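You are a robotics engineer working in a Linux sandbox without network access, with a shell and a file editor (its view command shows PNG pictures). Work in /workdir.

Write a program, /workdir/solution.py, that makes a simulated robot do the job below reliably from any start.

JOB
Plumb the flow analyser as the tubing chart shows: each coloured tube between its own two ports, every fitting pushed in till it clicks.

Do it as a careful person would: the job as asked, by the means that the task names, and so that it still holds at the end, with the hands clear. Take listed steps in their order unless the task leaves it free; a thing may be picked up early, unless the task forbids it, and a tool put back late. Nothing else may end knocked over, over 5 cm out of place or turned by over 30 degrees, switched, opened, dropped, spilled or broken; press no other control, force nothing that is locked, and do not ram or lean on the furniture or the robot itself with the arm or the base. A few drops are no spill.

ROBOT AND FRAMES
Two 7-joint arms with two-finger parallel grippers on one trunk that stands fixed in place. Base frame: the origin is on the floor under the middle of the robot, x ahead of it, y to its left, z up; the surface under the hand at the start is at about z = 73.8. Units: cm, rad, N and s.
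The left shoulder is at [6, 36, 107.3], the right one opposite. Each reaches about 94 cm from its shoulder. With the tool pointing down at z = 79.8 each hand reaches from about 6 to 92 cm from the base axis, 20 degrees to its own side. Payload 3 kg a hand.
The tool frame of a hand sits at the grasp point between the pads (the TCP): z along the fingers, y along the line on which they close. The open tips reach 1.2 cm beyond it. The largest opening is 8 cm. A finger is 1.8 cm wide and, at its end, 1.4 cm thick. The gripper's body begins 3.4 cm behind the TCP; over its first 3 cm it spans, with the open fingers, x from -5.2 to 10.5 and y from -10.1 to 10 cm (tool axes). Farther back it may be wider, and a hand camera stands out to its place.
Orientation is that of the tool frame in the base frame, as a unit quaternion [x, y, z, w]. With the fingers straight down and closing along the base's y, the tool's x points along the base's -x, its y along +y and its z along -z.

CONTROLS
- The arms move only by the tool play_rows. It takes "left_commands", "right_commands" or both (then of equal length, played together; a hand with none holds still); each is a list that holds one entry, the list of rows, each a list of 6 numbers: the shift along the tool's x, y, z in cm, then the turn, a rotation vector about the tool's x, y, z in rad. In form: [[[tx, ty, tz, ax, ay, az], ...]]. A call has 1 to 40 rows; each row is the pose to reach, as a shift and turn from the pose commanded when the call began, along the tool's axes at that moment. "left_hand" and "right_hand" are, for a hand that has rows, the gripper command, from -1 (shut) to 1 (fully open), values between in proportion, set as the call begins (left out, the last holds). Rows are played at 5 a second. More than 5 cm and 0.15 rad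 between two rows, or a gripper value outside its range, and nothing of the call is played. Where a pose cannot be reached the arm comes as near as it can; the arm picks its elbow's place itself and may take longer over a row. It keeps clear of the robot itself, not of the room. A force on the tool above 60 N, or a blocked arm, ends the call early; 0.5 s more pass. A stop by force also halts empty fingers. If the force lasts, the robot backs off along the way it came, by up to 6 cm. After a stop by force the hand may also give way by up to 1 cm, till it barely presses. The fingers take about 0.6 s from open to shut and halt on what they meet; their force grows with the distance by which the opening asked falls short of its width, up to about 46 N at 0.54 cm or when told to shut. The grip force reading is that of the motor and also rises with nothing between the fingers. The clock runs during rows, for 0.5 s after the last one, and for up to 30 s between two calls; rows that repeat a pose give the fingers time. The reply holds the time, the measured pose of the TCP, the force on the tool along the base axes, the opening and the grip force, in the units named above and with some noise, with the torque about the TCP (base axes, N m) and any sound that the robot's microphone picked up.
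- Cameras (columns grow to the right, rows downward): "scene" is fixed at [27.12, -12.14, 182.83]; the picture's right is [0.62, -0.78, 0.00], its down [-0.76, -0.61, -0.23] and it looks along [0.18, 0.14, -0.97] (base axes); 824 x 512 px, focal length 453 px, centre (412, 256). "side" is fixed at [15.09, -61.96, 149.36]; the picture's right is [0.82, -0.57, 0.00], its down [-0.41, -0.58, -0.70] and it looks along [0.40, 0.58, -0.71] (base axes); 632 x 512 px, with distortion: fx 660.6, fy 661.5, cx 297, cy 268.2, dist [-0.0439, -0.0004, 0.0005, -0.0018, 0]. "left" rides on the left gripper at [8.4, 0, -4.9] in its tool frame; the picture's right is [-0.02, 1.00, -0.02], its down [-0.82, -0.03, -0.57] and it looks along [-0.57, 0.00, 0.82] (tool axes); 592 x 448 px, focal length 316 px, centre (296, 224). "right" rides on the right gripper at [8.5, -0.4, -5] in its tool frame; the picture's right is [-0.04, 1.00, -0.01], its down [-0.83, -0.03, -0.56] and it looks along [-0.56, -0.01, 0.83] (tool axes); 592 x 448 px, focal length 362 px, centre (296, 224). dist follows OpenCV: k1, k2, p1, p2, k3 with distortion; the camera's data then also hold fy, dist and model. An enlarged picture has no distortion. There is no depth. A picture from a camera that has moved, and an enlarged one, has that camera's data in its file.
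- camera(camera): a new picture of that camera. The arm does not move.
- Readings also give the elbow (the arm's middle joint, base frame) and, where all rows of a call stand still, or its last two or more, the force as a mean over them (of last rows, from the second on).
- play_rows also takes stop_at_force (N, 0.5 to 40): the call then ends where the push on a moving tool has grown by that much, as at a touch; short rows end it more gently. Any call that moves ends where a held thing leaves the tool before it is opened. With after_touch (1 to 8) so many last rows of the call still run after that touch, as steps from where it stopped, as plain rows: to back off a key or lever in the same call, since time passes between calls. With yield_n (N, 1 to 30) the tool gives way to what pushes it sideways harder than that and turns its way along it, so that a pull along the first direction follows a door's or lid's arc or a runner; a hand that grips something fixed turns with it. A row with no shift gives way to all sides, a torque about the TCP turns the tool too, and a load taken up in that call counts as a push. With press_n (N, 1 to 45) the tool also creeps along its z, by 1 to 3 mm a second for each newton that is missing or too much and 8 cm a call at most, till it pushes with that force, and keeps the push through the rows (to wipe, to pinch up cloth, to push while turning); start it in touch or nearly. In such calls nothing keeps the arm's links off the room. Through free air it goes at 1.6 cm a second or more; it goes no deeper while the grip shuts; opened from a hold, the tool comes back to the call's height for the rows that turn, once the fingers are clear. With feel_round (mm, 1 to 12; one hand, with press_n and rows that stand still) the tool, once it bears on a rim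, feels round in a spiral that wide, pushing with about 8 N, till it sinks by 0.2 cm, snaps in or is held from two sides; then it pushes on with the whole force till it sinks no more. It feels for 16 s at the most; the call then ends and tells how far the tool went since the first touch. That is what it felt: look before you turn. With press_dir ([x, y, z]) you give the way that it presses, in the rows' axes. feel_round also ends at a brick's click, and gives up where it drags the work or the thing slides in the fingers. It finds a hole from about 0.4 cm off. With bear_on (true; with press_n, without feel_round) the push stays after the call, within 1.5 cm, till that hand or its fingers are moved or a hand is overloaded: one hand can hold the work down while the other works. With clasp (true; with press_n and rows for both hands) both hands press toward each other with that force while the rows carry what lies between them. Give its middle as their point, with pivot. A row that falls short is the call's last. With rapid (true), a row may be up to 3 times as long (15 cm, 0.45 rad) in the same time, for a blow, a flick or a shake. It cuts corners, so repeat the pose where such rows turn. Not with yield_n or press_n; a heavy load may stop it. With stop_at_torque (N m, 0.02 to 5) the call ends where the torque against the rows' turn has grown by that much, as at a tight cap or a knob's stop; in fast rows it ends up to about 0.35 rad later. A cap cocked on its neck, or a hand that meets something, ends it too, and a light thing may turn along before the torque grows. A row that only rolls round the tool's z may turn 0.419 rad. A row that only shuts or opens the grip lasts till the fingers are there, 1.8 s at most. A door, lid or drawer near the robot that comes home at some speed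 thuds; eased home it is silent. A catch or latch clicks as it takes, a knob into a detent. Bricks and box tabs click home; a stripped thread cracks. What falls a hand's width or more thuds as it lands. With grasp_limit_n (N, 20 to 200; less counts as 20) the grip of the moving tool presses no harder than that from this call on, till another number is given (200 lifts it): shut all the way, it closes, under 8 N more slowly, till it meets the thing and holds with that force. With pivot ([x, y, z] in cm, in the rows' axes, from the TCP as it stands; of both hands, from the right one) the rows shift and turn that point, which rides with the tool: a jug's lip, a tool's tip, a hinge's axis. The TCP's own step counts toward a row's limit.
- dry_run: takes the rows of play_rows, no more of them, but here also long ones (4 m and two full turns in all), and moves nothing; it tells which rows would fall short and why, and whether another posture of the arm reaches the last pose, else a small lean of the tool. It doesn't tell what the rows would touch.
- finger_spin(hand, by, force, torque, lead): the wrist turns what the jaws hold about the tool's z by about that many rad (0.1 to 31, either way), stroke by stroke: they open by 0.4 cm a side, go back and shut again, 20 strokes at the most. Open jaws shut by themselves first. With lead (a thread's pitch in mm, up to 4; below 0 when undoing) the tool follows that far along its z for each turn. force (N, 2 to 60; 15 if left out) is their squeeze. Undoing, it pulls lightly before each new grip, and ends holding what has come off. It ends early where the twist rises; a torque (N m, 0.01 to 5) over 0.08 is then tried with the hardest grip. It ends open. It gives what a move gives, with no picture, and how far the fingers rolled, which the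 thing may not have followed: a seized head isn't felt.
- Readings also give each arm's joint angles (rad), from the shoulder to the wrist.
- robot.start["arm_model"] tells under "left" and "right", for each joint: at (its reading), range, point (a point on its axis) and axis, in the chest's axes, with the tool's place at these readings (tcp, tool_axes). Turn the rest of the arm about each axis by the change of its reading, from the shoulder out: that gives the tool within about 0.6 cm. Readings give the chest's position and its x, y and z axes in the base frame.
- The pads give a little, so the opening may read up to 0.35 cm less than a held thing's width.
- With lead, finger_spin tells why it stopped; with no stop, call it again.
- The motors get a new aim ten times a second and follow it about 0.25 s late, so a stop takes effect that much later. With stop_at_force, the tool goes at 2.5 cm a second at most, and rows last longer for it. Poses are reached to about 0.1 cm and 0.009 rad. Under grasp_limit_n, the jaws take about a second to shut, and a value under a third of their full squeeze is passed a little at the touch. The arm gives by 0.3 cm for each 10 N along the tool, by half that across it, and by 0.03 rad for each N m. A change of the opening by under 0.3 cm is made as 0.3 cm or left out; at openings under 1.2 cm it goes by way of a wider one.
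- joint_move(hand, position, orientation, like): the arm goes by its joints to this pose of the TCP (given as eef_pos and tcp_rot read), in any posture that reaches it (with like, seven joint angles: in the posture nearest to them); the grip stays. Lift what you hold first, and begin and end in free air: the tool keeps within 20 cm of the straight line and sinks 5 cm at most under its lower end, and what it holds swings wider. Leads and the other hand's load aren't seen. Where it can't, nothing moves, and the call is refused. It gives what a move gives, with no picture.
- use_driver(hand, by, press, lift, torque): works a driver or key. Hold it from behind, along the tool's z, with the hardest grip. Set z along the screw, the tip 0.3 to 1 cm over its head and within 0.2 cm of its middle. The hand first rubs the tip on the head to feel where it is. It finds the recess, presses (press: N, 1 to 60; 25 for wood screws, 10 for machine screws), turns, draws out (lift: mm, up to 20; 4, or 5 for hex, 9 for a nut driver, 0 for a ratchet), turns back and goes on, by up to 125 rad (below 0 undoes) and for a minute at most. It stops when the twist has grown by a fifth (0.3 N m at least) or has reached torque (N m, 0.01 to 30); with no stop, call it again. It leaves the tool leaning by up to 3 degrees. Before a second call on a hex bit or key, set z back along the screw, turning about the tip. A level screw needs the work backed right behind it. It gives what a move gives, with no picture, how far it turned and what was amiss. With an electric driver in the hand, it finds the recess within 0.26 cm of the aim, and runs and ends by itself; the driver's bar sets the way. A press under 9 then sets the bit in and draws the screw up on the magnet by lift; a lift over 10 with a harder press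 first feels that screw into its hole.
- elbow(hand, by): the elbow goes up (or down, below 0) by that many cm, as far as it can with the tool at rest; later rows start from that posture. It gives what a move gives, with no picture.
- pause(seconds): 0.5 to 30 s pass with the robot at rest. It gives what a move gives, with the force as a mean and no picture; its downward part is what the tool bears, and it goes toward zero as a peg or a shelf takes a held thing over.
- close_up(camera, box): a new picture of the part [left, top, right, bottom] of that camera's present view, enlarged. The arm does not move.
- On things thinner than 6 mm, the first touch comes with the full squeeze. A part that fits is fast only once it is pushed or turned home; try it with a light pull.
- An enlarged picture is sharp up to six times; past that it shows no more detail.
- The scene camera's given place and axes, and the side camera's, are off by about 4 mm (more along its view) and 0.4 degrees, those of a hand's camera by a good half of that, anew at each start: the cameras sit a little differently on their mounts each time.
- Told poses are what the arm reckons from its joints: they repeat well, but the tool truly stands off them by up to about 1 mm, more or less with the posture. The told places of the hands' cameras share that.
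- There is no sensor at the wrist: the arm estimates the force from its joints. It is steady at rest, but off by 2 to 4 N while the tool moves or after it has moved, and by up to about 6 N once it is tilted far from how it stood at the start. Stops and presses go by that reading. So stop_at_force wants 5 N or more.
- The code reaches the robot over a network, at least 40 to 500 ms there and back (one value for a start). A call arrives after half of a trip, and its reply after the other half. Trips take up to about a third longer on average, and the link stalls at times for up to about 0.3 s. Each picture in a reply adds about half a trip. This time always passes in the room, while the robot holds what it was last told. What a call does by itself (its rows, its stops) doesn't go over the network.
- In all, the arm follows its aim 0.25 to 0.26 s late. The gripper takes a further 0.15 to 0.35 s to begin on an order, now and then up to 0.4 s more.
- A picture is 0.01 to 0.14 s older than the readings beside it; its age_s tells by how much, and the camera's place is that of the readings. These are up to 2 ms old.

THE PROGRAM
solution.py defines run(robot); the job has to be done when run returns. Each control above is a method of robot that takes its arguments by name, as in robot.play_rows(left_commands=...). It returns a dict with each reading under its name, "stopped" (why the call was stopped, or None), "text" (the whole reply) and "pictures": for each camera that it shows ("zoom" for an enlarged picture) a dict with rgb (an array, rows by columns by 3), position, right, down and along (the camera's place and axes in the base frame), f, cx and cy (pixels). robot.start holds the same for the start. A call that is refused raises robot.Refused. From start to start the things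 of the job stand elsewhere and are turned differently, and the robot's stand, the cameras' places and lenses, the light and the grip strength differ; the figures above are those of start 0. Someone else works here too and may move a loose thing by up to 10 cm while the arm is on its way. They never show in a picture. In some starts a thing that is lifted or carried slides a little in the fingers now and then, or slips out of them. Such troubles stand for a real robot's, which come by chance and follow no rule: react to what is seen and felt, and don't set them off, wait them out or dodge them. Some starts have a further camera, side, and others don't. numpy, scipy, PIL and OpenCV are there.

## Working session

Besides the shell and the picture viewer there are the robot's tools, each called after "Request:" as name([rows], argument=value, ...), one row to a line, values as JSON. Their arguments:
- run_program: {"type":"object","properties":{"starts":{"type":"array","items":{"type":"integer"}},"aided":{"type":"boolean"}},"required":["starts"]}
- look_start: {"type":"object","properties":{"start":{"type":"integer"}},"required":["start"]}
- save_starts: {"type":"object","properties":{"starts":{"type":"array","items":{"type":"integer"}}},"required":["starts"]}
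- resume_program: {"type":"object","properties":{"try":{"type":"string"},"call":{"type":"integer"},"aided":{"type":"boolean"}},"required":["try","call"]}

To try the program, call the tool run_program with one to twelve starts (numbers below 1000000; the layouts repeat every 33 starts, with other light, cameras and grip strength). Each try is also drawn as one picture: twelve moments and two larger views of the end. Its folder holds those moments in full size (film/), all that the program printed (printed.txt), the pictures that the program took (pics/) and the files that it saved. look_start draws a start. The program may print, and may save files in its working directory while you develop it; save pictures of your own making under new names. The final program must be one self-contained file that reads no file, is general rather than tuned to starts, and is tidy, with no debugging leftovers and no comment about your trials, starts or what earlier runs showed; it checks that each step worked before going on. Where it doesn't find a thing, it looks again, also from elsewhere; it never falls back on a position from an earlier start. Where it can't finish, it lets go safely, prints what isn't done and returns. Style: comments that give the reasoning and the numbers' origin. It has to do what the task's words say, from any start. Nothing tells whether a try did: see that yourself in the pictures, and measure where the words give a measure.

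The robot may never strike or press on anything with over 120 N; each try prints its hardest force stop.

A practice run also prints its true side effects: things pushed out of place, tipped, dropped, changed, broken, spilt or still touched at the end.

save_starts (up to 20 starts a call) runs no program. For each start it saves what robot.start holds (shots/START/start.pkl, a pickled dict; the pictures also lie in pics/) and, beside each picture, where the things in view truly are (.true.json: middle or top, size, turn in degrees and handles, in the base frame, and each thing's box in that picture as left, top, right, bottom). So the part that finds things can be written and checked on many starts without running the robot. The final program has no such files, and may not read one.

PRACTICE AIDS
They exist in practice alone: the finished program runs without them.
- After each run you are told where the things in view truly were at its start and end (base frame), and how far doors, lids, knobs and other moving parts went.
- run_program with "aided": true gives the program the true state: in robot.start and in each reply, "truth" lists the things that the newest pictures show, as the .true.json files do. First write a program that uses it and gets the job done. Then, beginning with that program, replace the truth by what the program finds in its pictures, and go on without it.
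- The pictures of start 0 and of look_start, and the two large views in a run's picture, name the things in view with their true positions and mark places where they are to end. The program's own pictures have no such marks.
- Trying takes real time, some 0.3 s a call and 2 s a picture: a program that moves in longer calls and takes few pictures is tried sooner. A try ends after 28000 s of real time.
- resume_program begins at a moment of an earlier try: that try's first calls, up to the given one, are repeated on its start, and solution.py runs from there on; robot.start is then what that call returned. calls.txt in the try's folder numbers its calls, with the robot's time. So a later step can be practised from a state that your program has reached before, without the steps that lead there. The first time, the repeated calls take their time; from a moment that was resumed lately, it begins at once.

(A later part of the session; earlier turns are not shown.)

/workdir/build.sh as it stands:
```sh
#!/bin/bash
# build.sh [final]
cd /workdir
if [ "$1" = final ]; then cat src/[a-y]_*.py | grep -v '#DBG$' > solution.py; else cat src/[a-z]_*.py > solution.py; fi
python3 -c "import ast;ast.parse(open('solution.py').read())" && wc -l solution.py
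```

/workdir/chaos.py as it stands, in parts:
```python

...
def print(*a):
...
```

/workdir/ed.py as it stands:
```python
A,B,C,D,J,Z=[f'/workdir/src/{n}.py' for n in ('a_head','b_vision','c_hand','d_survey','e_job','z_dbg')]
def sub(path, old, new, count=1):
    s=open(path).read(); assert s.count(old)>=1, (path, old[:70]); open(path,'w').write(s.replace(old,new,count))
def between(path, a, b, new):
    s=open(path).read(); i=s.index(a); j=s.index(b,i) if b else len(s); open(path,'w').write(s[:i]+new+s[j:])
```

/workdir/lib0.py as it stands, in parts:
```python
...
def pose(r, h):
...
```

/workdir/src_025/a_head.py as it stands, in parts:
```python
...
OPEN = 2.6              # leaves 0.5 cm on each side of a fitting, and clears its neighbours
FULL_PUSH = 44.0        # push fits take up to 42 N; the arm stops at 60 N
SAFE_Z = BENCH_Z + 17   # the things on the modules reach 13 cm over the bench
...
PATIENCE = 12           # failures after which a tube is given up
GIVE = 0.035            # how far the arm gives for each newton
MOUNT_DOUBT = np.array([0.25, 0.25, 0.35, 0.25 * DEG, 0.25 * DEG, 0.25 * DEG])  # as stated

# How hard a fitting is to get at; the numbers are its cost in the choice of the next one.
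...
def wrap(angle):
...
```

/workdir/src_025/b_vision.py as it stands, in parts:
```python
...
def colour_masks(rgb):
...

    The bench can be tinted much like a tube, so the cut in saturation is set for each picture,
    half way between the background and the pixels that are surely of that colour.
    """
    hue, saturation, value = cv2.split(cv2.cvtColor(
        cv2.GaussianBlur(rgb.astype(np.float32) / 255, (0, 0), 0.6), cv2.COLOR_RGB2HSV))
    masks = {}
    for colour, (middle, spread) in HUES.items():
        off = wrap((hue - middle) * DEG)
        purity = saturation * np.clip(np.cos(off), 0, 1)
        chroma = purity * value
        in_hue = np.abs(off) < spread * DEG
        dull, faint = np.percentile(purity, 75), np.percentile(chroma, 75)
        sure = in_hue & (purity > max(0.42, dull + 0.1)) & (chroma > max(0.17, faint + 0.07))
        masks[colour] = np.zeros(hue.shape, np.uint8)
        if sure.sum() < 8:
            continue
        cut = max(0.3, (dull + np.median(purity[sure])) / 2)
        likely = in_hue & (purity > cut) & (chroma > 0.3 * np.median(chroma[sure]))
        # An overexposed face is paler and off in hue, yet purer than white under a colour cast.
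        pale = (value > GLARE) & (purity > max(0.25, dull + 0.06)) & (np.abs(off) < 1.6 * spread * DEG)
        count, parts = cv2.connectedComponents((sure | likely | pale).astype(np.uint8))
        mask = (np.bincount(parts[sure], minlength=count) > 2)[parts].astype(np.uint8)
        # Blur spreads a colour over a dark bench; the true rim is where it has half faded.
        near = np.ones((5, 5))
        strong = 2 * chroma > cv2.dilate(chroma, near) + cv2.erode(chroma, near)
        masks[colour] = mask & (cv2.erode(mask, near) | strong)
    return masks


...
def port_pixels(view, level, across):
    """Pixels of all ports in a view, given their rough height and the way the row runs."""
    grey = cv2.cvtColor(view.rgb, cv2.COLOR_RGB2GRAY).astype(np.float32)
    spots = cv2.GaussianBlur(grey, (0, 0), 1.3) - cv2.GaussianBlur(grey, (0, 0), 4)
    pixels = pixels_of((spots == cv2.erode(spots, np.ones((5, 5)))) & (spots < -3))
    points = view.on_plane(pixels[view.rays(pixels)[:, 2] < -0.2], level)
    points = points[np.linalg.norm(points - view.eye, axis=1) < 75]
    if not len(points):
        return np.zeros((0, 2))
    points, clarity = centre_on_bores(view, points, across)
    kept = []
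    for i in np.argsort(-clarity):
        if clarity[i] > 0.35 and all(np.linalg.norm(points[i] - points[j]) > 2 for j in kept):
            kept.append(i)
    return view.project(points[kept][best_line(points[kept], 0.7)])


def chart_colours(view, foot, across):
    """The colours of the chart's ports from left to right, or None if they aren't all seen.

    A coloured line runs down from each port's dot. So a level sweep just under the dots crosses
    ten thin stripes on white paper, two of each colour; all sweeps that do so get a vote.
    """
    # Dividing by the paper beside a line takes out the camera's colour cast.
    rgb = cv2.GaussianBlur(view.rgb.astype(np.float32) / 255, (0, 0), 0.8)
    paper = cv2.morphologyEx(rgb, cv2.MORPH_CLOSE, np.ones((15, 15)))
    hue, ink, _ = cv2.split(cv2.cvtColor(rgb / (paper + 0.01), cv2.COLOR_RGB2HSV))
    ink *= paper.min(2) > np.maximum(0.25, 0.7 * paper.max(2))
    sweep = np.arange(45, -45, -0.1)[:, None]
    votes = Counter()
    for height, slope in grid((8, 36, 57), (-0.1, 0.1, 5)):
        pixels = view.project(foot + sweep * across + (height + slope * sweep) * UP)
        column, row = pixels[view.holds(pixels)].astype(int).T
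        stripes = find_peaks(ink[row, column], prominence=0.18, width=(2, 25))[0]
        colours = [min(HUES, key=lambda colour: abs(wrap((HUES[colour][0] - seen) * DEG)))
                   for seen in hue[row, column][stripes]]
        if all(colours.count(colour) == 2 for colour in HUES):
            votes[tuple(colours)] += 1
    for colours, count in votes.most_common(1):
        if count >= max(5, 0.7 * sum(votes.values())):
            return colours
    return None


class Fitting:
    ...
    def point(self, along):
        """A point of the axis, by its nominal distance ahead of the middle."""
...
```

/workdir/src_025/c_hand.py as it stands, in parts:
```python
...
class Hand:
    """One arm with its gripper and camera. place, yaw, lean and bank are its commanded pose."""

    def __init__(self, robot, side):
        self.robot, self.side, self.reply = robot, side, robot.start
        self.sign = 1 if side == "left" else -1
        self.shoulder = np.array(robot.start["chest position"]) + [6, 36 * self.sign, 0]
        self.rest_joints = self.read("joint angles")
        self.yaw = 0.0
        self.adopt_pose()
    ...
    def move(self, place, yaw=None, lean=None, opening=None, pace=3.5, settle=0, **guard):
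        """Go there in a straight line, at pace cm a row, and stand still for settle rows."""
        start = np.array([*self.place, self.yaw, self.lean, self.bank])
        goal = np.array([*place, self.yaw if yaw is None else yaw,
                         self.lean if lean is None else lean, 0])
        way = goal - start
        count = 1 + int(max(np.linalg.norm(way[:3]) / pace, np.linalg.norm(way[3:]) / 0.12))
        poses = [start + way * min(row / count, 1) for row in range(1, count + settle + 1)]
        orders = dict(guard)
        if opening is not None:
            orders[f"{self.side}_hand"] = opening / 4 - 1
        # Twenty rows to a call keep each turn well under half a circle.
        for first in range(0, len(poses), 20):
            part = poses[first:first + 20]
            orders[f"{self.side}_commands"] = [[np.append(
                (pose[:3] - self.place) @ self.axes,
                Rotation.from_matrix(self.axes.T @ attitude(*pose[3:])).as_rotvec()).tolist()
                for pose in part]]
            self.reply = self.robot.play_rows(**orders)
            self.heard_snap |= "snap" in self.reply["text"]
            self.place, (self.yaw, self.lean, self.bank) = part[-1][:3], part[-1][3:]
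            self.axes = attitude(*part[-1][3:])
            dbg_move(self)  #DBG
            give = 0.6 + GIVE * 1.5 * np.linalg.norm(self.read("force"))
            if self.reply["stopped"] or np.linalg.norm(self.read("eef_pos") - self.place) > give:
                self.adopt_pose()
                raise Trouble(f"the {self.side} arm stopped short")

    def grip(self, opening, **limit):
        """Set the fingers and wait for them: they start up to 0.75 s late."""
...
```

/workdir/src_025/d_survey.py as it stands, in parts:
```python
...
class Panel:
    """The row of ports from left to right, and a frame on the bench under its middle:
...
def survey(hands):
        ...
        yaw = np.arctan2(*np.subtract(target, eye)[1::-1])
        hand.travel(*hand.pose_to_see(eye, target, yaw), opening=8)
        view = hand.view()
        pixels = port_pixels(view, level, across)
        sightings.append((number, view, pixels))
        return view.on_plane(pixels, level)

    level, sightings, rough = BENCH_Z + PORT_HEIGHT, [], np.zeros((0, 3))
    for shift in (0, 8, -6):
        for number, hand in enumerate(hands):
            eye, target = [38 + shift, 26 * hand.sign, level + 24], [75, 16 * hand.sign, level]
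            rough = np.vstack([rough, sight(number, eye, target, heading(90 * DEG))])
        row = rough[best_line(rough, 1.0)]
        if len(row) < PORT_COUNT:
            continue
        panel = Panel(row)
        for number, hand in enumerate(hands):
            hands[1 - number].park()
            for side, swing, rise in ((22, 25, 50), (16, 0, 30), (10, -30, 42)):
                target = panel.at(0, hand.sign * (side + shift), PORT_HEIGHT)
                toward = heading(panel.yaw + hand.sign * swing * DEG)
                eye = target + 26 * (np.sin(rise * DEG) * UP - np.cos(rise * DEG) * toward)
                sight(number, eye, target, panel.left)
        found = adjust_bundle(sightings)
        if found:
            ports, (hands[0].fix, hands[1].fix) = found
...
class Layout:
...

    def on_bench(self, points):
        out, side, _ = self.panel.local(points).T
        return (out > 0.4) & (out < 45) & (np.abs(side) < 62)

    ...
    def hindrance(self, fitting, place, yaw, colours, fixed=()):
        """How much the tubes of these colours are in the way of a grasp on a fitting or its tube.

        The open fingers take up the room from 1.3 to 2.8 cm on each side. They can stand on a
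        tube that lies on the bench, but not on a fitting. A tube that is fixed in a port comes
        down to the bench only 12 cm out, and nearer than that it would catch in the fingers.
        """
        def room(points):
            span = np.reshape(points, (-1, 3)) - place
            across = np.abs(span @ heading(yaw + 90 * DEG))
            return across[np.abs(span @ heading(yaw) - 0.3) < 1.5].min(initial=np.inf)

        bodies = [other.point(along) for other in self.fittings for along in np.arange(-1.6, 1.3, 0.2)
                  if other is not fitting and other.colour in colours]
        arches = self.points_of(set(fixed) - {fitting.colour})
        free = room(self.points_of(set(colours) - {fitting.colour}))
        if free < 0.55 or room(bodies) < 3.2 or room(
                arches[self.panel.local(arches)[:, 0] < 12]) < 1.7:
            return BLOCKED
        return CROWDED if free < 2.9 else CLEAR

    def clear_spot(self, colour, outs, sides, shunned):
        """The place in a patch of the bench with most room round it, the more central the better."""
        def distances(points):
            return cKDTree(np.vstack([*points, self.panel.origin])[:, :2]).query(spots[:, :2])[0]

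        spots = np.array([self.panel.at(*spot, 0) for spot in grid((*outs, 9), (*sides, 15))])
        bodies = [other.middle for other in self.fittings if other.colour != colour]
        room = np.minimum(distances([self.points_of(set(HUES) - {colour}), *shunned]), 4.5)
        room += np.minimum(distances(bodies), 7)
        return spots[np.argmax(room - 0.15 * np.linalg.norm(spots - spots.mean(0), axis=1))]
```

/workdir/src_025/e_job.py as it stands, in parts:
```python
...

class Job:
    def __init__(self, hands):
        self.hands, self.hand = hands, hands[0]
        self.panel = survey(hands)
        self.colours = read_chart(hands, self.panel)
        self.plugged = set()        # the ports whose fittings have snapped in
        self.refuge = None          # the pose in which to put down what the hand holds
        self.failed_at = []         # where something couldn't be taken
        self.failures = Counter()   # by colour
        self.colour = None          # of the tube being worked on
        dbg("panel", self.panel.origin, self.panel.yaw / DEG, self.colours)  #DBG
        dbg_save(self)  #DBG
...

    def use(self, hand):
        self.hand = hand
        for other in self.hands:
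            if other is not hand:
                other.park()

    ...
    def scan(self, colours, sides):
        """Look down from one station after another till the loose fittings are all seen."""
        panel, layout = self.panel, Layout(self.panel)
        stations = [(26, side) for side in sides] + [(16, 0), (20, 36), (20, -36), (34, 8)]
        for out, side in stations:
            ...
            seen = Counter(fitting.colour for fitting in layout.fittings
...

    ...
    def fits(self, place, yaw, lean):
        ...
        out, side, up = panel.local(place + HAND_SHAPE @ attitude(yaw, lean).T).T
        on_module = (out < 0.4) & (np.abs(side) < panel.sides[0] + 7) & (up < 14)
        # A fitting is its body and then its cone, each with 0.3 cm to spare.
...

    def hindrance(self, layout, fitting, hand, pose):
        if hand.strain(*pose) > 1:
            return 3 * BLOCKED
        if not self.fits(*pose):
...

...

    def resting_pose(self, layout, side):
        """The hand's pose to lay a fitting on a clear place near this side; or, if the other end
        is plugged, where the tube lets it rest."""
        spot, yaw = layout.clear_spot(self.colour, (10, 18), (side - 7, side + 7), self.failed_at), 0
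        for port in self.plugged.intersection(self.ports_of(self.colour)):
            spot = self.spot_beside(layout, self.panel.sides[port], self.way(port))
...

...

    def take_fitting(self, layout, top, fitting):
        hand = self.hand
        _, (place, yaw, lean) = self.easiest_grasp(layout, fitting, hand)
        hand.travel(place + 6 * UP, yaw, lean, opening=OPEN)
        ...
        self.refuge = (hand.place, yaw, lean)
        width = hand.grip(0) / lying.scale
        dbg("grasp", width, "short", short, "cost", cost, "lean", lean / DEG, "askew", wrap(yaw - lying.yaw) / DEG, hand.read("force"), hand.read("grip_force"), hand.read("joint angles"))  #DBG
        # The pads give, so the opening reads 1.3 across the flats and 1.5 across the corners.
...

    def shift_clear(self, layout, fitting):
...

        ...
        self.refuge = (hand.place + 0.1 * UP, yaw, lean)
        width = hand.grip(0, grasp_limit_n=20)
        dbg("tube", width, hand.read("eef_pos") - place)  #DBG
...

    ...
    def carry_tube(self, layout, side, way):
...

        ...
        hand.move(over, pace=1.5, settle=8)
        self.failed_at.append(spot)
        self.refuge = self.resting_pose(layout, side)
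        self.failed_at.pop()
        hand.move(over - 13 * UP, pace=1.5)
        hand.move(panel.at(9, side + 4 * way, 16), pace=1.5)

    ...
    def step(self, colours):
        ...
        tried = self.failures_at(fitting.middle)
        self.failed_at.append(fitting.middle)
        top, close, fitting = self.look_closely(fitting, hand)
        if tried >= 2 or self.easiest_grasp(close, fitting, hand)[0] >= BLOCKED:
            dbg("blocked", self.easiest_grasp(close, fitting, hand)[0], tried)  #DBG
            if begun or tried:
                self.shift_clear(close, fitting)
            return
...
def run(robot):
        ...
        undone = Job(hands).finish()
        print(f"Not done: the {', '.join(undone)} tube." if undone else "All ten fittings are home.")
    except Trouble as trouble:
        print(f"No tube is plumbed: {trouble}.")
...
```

Request:
resume_program(try="025_start74", call=351, aided=true)

```text
start 74: the program ran to its end; ended at 915 s after 11 calls; force stops 0; side effects: fia yellow b is still touched; picture: runs/028_start74/film.png
truly, at the start (base frame, cm): red analyser tube middle [47.7, 13.2, 74.5]; red tube fitting middle [58.5, 16.4, 74.9], turned -96.0 degrees; red tube fitting middle [57.7, 8.0, 74.9], turned -96.0 degrees; blue analyser tube middle [57.8, -17.3, 74.5]; blue tube fitting middle [68.5, -13.6, 74.9], turned -93.0 degrees; blue tube fitting middle [68.1, -22.0, 74.9], turned -93.0 degrees; yellow analyser tube middle [59.9, 43.1, 74.5]; yellow tube fitting middle [71.1, 43.8, 74.9], turned -108.0 degrees; yellow tube fitting middle [68.5, 35.8, 74.9], turned -108.0 degrees; green analyser tube middle [59.0, -37.8, 74.5]; green tube fitting middle [67.0, -29.9, 74.9], turned -67.0 degrees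; green tube fitting middle [70.3, -37.7, 74.9], turned -67.0 degrees; purple analyser tube middle [56.9, -3.7, 74.5]; purple tube fitting middle [67.5, 0.0, 74.9], turned -93.0 degrees; purple tube fitting middle [67.1, -8.4, 74.9], turned -93.0 degrees; tubing chart middle [96.3, 0.0, 89.4], turned -80.0 degrees
truly, at the end (base frame, cm): red analyser tube middle [63.7, 19.0, 76.3]; red tube fitting middle [71.3, 31.3, 78.9], turned -88.0 degrees; red tube fitting middle [72.1, 6.9, 78.8], turned -90.0 degrees; blue analyser tube middle [62.0, 18.7, 76.5]; blue tube fitting middle [71.4, 26.2, 78.9], turned -88.0 degrees; blue tube fitting middle [71.9, 11.6, 78.9], turned -88.0 degrees; yellow analyser tube middle [59.6, 14.8, 75.4]; yellow tube fitting middle [71.6, 21.1, 78.9], turned -88.0 degrees; yellow tube fitting middle [66.2, 3.6, 74.9], turned -116.0 degrees; green analyser tube middle [59.0, -37.8, 74.5]; green tube fitting middle [67.0, -29.9, 74.9], turned -67.0 degrees; green tube fitting middle [70.3, -37.7, 74.9], turned -67.0 degrees; purple analyser tube middle [52.2, -21.1, 74.6]; purple tube fitting middle [55.4, -9.7, 74.9], turned -31.0 degrees; purple tube fitting middle [57.2, -13.8, 75.0], turned -4.0 degrees; tubing chart middle [96.3, 0.0, 89.4], turned -80.0 degrees
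{'left_hand': -0.85, 'grasp_limit_n': 20} None 891.9 [64.91, 4.16, 75.91] [0.3, -0.3, 3.7] 1.5 16.6
{'left_hand': -1, 'grasp_limit_n': 200} None 893.9 [64.92, 4.16, 75.91] [0.5, -0.3, 3.5] 1.5 15.9
{} None 896.0 [64.93, 4.15, 75.91] [0.7, -0.4, 3.5] 1.5 16.1
{'left_hand': -0.35} None 898.4 [64.92, 4.21, 75.69] [-0.7, -0.4, -0.3] 2.61 0.1
{'left_hand': -1, 'grasp_limit_n': 20} None 901.1 [64.92, 4.21, 75.69] [-0.7, -0.5, -0.2] 1.56 20.1
{'left_hand': -1, 'grasp_limit_n': 100} None 903.2 [64.92, 4.21, 75.69] [-0.8, -0.5, -0.2] 1.56 19.9
{'left_hand': -0.875, 'grasp_limit_n': 200} None 905.3 [64.92, 4.21, 75.69] [-0.8, -0.4, -0.3] 1.56 19.2
{'left_hand': -1} None 907.3 [64.92, 4.21, 75.69] [-0.9, -0.4, -0.3] 1.56 19.7
{'left_hand': -0.35} None 909.8 [64.92, 4.21, 75.69] [-0.8, -0.4, -0.3] 2.55 0.1
{'left_hand': -1, 'grasp_limit_n': 100} None 912.3 [64.92, 4.21, 75.69] [-0.8, -0.5, -0.3] 1.53 24.8
{} None 914.3 [64.92, 4.21, 75.69] [-0.7, -0.5, -0.4] 1.53 25.1
```

```bash
cd /workdir && cat > solution.py <<'E'
def run(robot):
    still=[[[0]*6]*5]
    o=lambda w:w/4-1
    for k in (dict(left_hand=-1,grasp_limit_n=100),{},dict(left_hand=o(2.6)),
              dict(left_commands=[[[0,0,-4,0,0,0]]*5]),dict(left_hand=o(1.0)),dict(left_hand=o(2.6)),dict(left_hand=o(1.0),grasp_limit_n=200)):
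        r=robot.play_rows(**{"left_commands":still,**k})
        print(k,r["stopped"],r["t"],r["left_eef_pos"],r["left_force"],r["left_opening"],r["left_grip_force"])
E
```

```text
(no output)
```

Request:
resume_program(try="025_start74", call=351, aided=true)

```text
start 74: the program ran to its end; ended at 904 s after 7 calls; force stops 1, the hardest at 60 N; side effects: none; picture: runs/029_start74/film.png
truly, at the start (base frame, cm): red analyser tube middle [47.7, 13.2, 74.5]; red tube fitting middle [58.5, 16.4, 74.9], turned -96.0 degrees; red tube fitting middle [57.7, 8.0, 74.9], turned -96.0 degrees; blue analyser tube middle [57.8, -17.3, 74.5]; blue tube fitting middle [68.5, -13.6, 74.9], turned -93.0 degrees; blue tube fitting middle [68.1, -22.0, 74.9], turned -93.0 degrees; yellow analyser tube middle [59.9, 43.1, 74.5]; yellow tube fitting middle [71.1, 43.8, 74.9], turned -108.0 degrees; yellow tube fitting middle [68.5, 35.8, 74.9], turned -108.0 degrees; green analyser tube middle [59.0, -37.8, 74.5]; green tube fitting middle [67.0, -29.9, 74.9], turned -67.0 degrees; green tube fitting middle [70.3, -37.7, 74.9], turned -67.0 degrees; purple analyser tube middle [56.9, -3.7, 74.5]; purple tube fitting middle [67.5, 0.0, 74.9], turned -93.0 degrees; purple tube fitting middle [67.1, -8.4, 74.9], turned -93.0 degrees; tubing chart middle [96.3, 0.0, 89.4], turned -80.0 degrees
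truly, at the end (base frame, cm): red analyser tube middle [63.7, 19.0, 76.3]; red tube fitting middle [71.3, 31.3, 78.9], turned -88.0 degrees; red tube fitting middle [72.1, 6.9, 78.8], turned -90.0 degrees; blue analyser tube middle [62.0, 18.7, 76.5]; blue tube fitting middle [71.4, 26.2, 78.9], turned -88.0 degrees; blue tube fitting middle [71.9, 11.6, 78.9], turned -88.0 degrees; yellow analyser tube middle [59.5, 15.2, 75.4]; yellow tube fitting middle [71.6, 21.1, 78.9], turned -88.0 degrees; yellow tube fitting middle [65.7, 3.8, 74.9], turned -124.0 degrees; green analyser tube middle [59.0, -37.8, 74.5]; green tube fitting middle [67.0, -29.9, 74.9], turned -67.0 degrees; green tube fitting middle [70.3, -37.7, 74.9], turned -67.0 degrees; purple analyser tube middle [52.2, -21.1, 74.6]; purple tube fitting middle [55.4, -9.7, 74.9], turned -31.0 degrees; purple tube fitting middle [57.2, -13.8, 75.0], turned -4.0 degrees; tubing chart middle [96.3, 0.0, 89.4], turned -80.0 degrees
{'left_hand': -1, 'grasp_limit_n': 100} stopped in row 1 (left hand): the force on the tool passed its limit at 60 N (the readings are from after the stop); the commanded pose is now the measured one 890.7 [64.81, 4.21, 75.82] [1.8, -0.7, -0.3] 1.53 25.4
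{} None 892.8 [64.82, 4.19, 75.82] [1.5, -0.8, -0.7] 1.95 0.1
{'left_hand': -0.35} None 895.0 [64.82, 4.19, 75.82] [1.4, -0.8, -0.8] 2.55 0.0
{'left_commands': [[[0, 0, -4, 0, 0, 0], [0, 0, -4, 0, 0, 0], [0, 0, -4, 0, 0, 0], [0, 0, -4, 0, 0, 0], [0, 0, -4, 0, 0, 0]]]} None 897.1 [63.58, 4.82, 79.5] [1.2, -1.1, 0.0] 2.55 0.1
{'left_hand': -0.75} None 899.4 [63.58, 4.82, 79.49] [1.2, -1.1, 0.0] 0.93 0.0
{'left_hand': -0.35} None 901.9 [63.58, 4.82, 79.49] [1.2, -1.1, 0.0] 2.64 0.0
{'left_hand': -0.75, 'grasp_limit_n': 200} None 904.2 [63.58, 4.82, 79.49] [1.2, -1.2, 0.0] 1.02 0.1
```

```bash
cd /workdir && cat > e3.py <<'E'
from ed import *
sub(J,'''        width = hand.grip(0) / lying.scale
''','''        if abs(wrap(yaw - lying.yaw)) > 4 * DEG:
            # Pads that hit it askew can wedge it against the bench, so square it up gently first.
            hand.grip(hand.grip(0, grasp_limit_n=GENTLE) + 0.5, grasp_limit_n=FIRM)
        width = hand.grip(0) / lying.scale
''')
sub(J,'grasp_limit_n=20)','grasp_limit_n=GENTLE)')
sub(J,'grasp_limit_n=200)','grasp_limit_n=FIRM)')
sub(A,'''FULL_PUSH =''','''GENTLE, FIRM = 20, 200  # the lowest limit for the grip, and the one that lifts it
FULL_PUSH =''')
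sub(A,'GIVE = 0.035            # how far the arm gives for each newton','GIVE = 0.05             # the most that the arm gives for each newton; 0.03 cm is usual')
sub(C,'give = 0.6 + GIVE * 1.5 * np','give = 0.6 + GIVE * np')
sub(A,'''MOUNT_DOUBT = np.array([0.25, 0.25, 0.35, 0.25 * DEG, 0.25 * DEG, 0.25 * DEG])  # as stated
''','''
# How far a hand camera may sit off its told place and axes, by the robot's description.
MOUNT_DOUBT = np.array([0.25, 0.25, 0.35, 0.25 * DEG, 0.25 * DEG, 0.25 * DEG])
''')
sub(B,'''        pale = (value > GLARE) & (purity > max(0.25, dull + 0.06)) & (np.abs(off) < 1.6 * spread * DEG)
''','''        pale = (value > GLARE) & (purity > max(0.25, dull + 0.06)) & (off < 1.6 * spread * DEG)
''')
sub(B,'off = wrap((hue - middle) * DEG)','off = np.abs(wrap((hue - middle) * DEG))')
sub(B,'in_hue = np.abs(off) <','in_hue = off <')
sub(B,'''        dull, faint = np.percentile''','''        # Three quarters of any picture are background; a tube is over 0.42 in saturation.
        dull, faint = np.percentile''')
sub(B,'''    spots = cv2.GaussianBlur(grey''','''    # From 25 to 50 cm away a bore is a dark spot, 4 to 8 pixels wide.
    spots = cv2.GaussianBlur(grey''')
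sub(B,'''    votes = Counter()
''','''    votes = Counter()
    # The chart may stand a little turned, which tilts its rows in this plane.
''')
sub(D,'''        bodies = [other.point(along) for other in self.fittings for along in np.arange(-1.6, 1.3, 0.2)
                  if other is not fitting and other.colour in colours]
''','''        bodies = [other.point(along) for other in self.fittings
                  if other is not fitting and other.colour in colours
                  for along in np.linspace(-HEX_HALF - CONE / 2, HEX_HALF, 15)]
''')
sub(D,'''    for shift in (0, 8, -6):
        for number, hand in enumerate(hands):
''','''    for shift in (0, 8, -6):
        # These two wide views take in all of the bench that the arms can reach.
        for number, hand in enumerate(hands):
''')
sub(D,'''        panel = Panel(row)
''','''        panel = Panel(row)
        # From 26 cm a hand sees its half of the row; views 55 degrees apart give the depth.
''')
sub(D,'''    def on_bench(self, points):
''','''    def on_bench(self, points):
        """Whether points are before the modules and within the arms' reach."""
''')
sub(D,'''"""The place in a patch of the bench with most room round it, the more central the better."""''','''"""The most central place in a patch of the bench that leaves room for the open hand."""''')
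sub(C,'''"""One arm with its gripper and camera. place, yaw, lean and bank are its commanded pose."""''','''"""One arm with gripper and camera. place, yaw, lean and bank are its commanded pose."""''')
sub(C,'''        count = 1 + int(''','''        # A row may turn by 0.15 rad at the most.
        count = 1 + int(''')
sub(J,'''        print(f"Not done: the {', '.join(undone)} tube." if undone else "All ten fittings are home.")
''','''        print(f"Tubes not done: {', '.join(undone)}." if undone else "All ten fittings are home.")
''')
sub(J,'''class Job:
    def __init__''','''class Job:
    """The plumbing. Places before the modules are given as (out, side, up), see Panel."""

    def __init__''')
sub(J,'''        stations = [(26''','''        # From 40 cm up a view spans some 60 cm, half of the bench before the modules.
        stations = [(26''')
sub(J,'''        on_module = (out''','''        # The modules reach about 6 cm past the outer ports.
        on_module = (out''')
sub(J,'''    def hindrance(self, layout, fitting, hand, pose):
''','''    def hindrance(self, layout, fitting, hand, pose):
        """The cost of a grasp in this pose: by the arm's reach, the modules and the tubes."""
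''')
sub(J,'''    def take_fitting(self, layout, top, fitting):
''','''    def take_fitting(self, layout, top, fitting):
        """Grip a fitting that was seen in the view top, after a last look from just above it."""
''')
sub(J,'''    def use(self, hand):
''','''    def use(self, hand):
        """Only one arm is over the bench at a time."""
''')
sub(J,'''        spot, yaw = layout.clear_spot(self.colour, (10, 18), (side - 7, side + 7), self.failed_at), 0
''','''        spot = layout.clear_spot(self.colour, (10, 18), (side - 7, side + 7),
                                 [*self.failed_at, *taken])
        yaw = 0
''')
sub(J,'def resting_pose(self, layout, side):','def resting_pose(self, layout, side, taken=()):')
sub(J,'''        self.failed_at.append(spot)
        self.refuge = self.resting_pose(layout, side)
        self.failed_at.pop()
''','''        self.refuge = self.resting_pose(layout, side, taken=[spot])
''')
sub(J,'''        self.failed_at.append(fitting.middle)
''','''        # The place counts as failed till the fitting is safely away from it.
        self.failed_at.append(fitting.middle)
''')
sub(J,'''            if begun or tried:
''','''            # The first time round, another tube or end may prove easier than a shift.
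            if begun or tried:
''')
E
python3 e3.py && ./build.sh final && awk 'length>100{print FILENAME": "FNR": "length}' solution.py; python3 -m pyflakes solution.py 2>&1 | head; grep -n -i -E 'dbg|trial|start [0-9]|earlier|truth' solution.py; for c in $(grep -oE '^[A-Z_]+' solution.py | sort -u); do n=$(grep -cw $c solution.py); [ $n -lt 2 ] && echo unused $c; done; for f in $(grep -oP 'def \K\w+' solution.py | sort -u); do n=$(grep -cw $f solution.py); [ $n -lt 2 ] && echo unused $f; done
```

```text
1356 solution.py
python3.13: No module named pyflakes
unused L
unused run
```

```bash
cd /workdir && ./build.sh && cat chaos.py >> solution.py && rm -rf src_030 && cp -r src src_030 && rm -rf runs/00* runs/010*
```

```text
1439 solution.py
```

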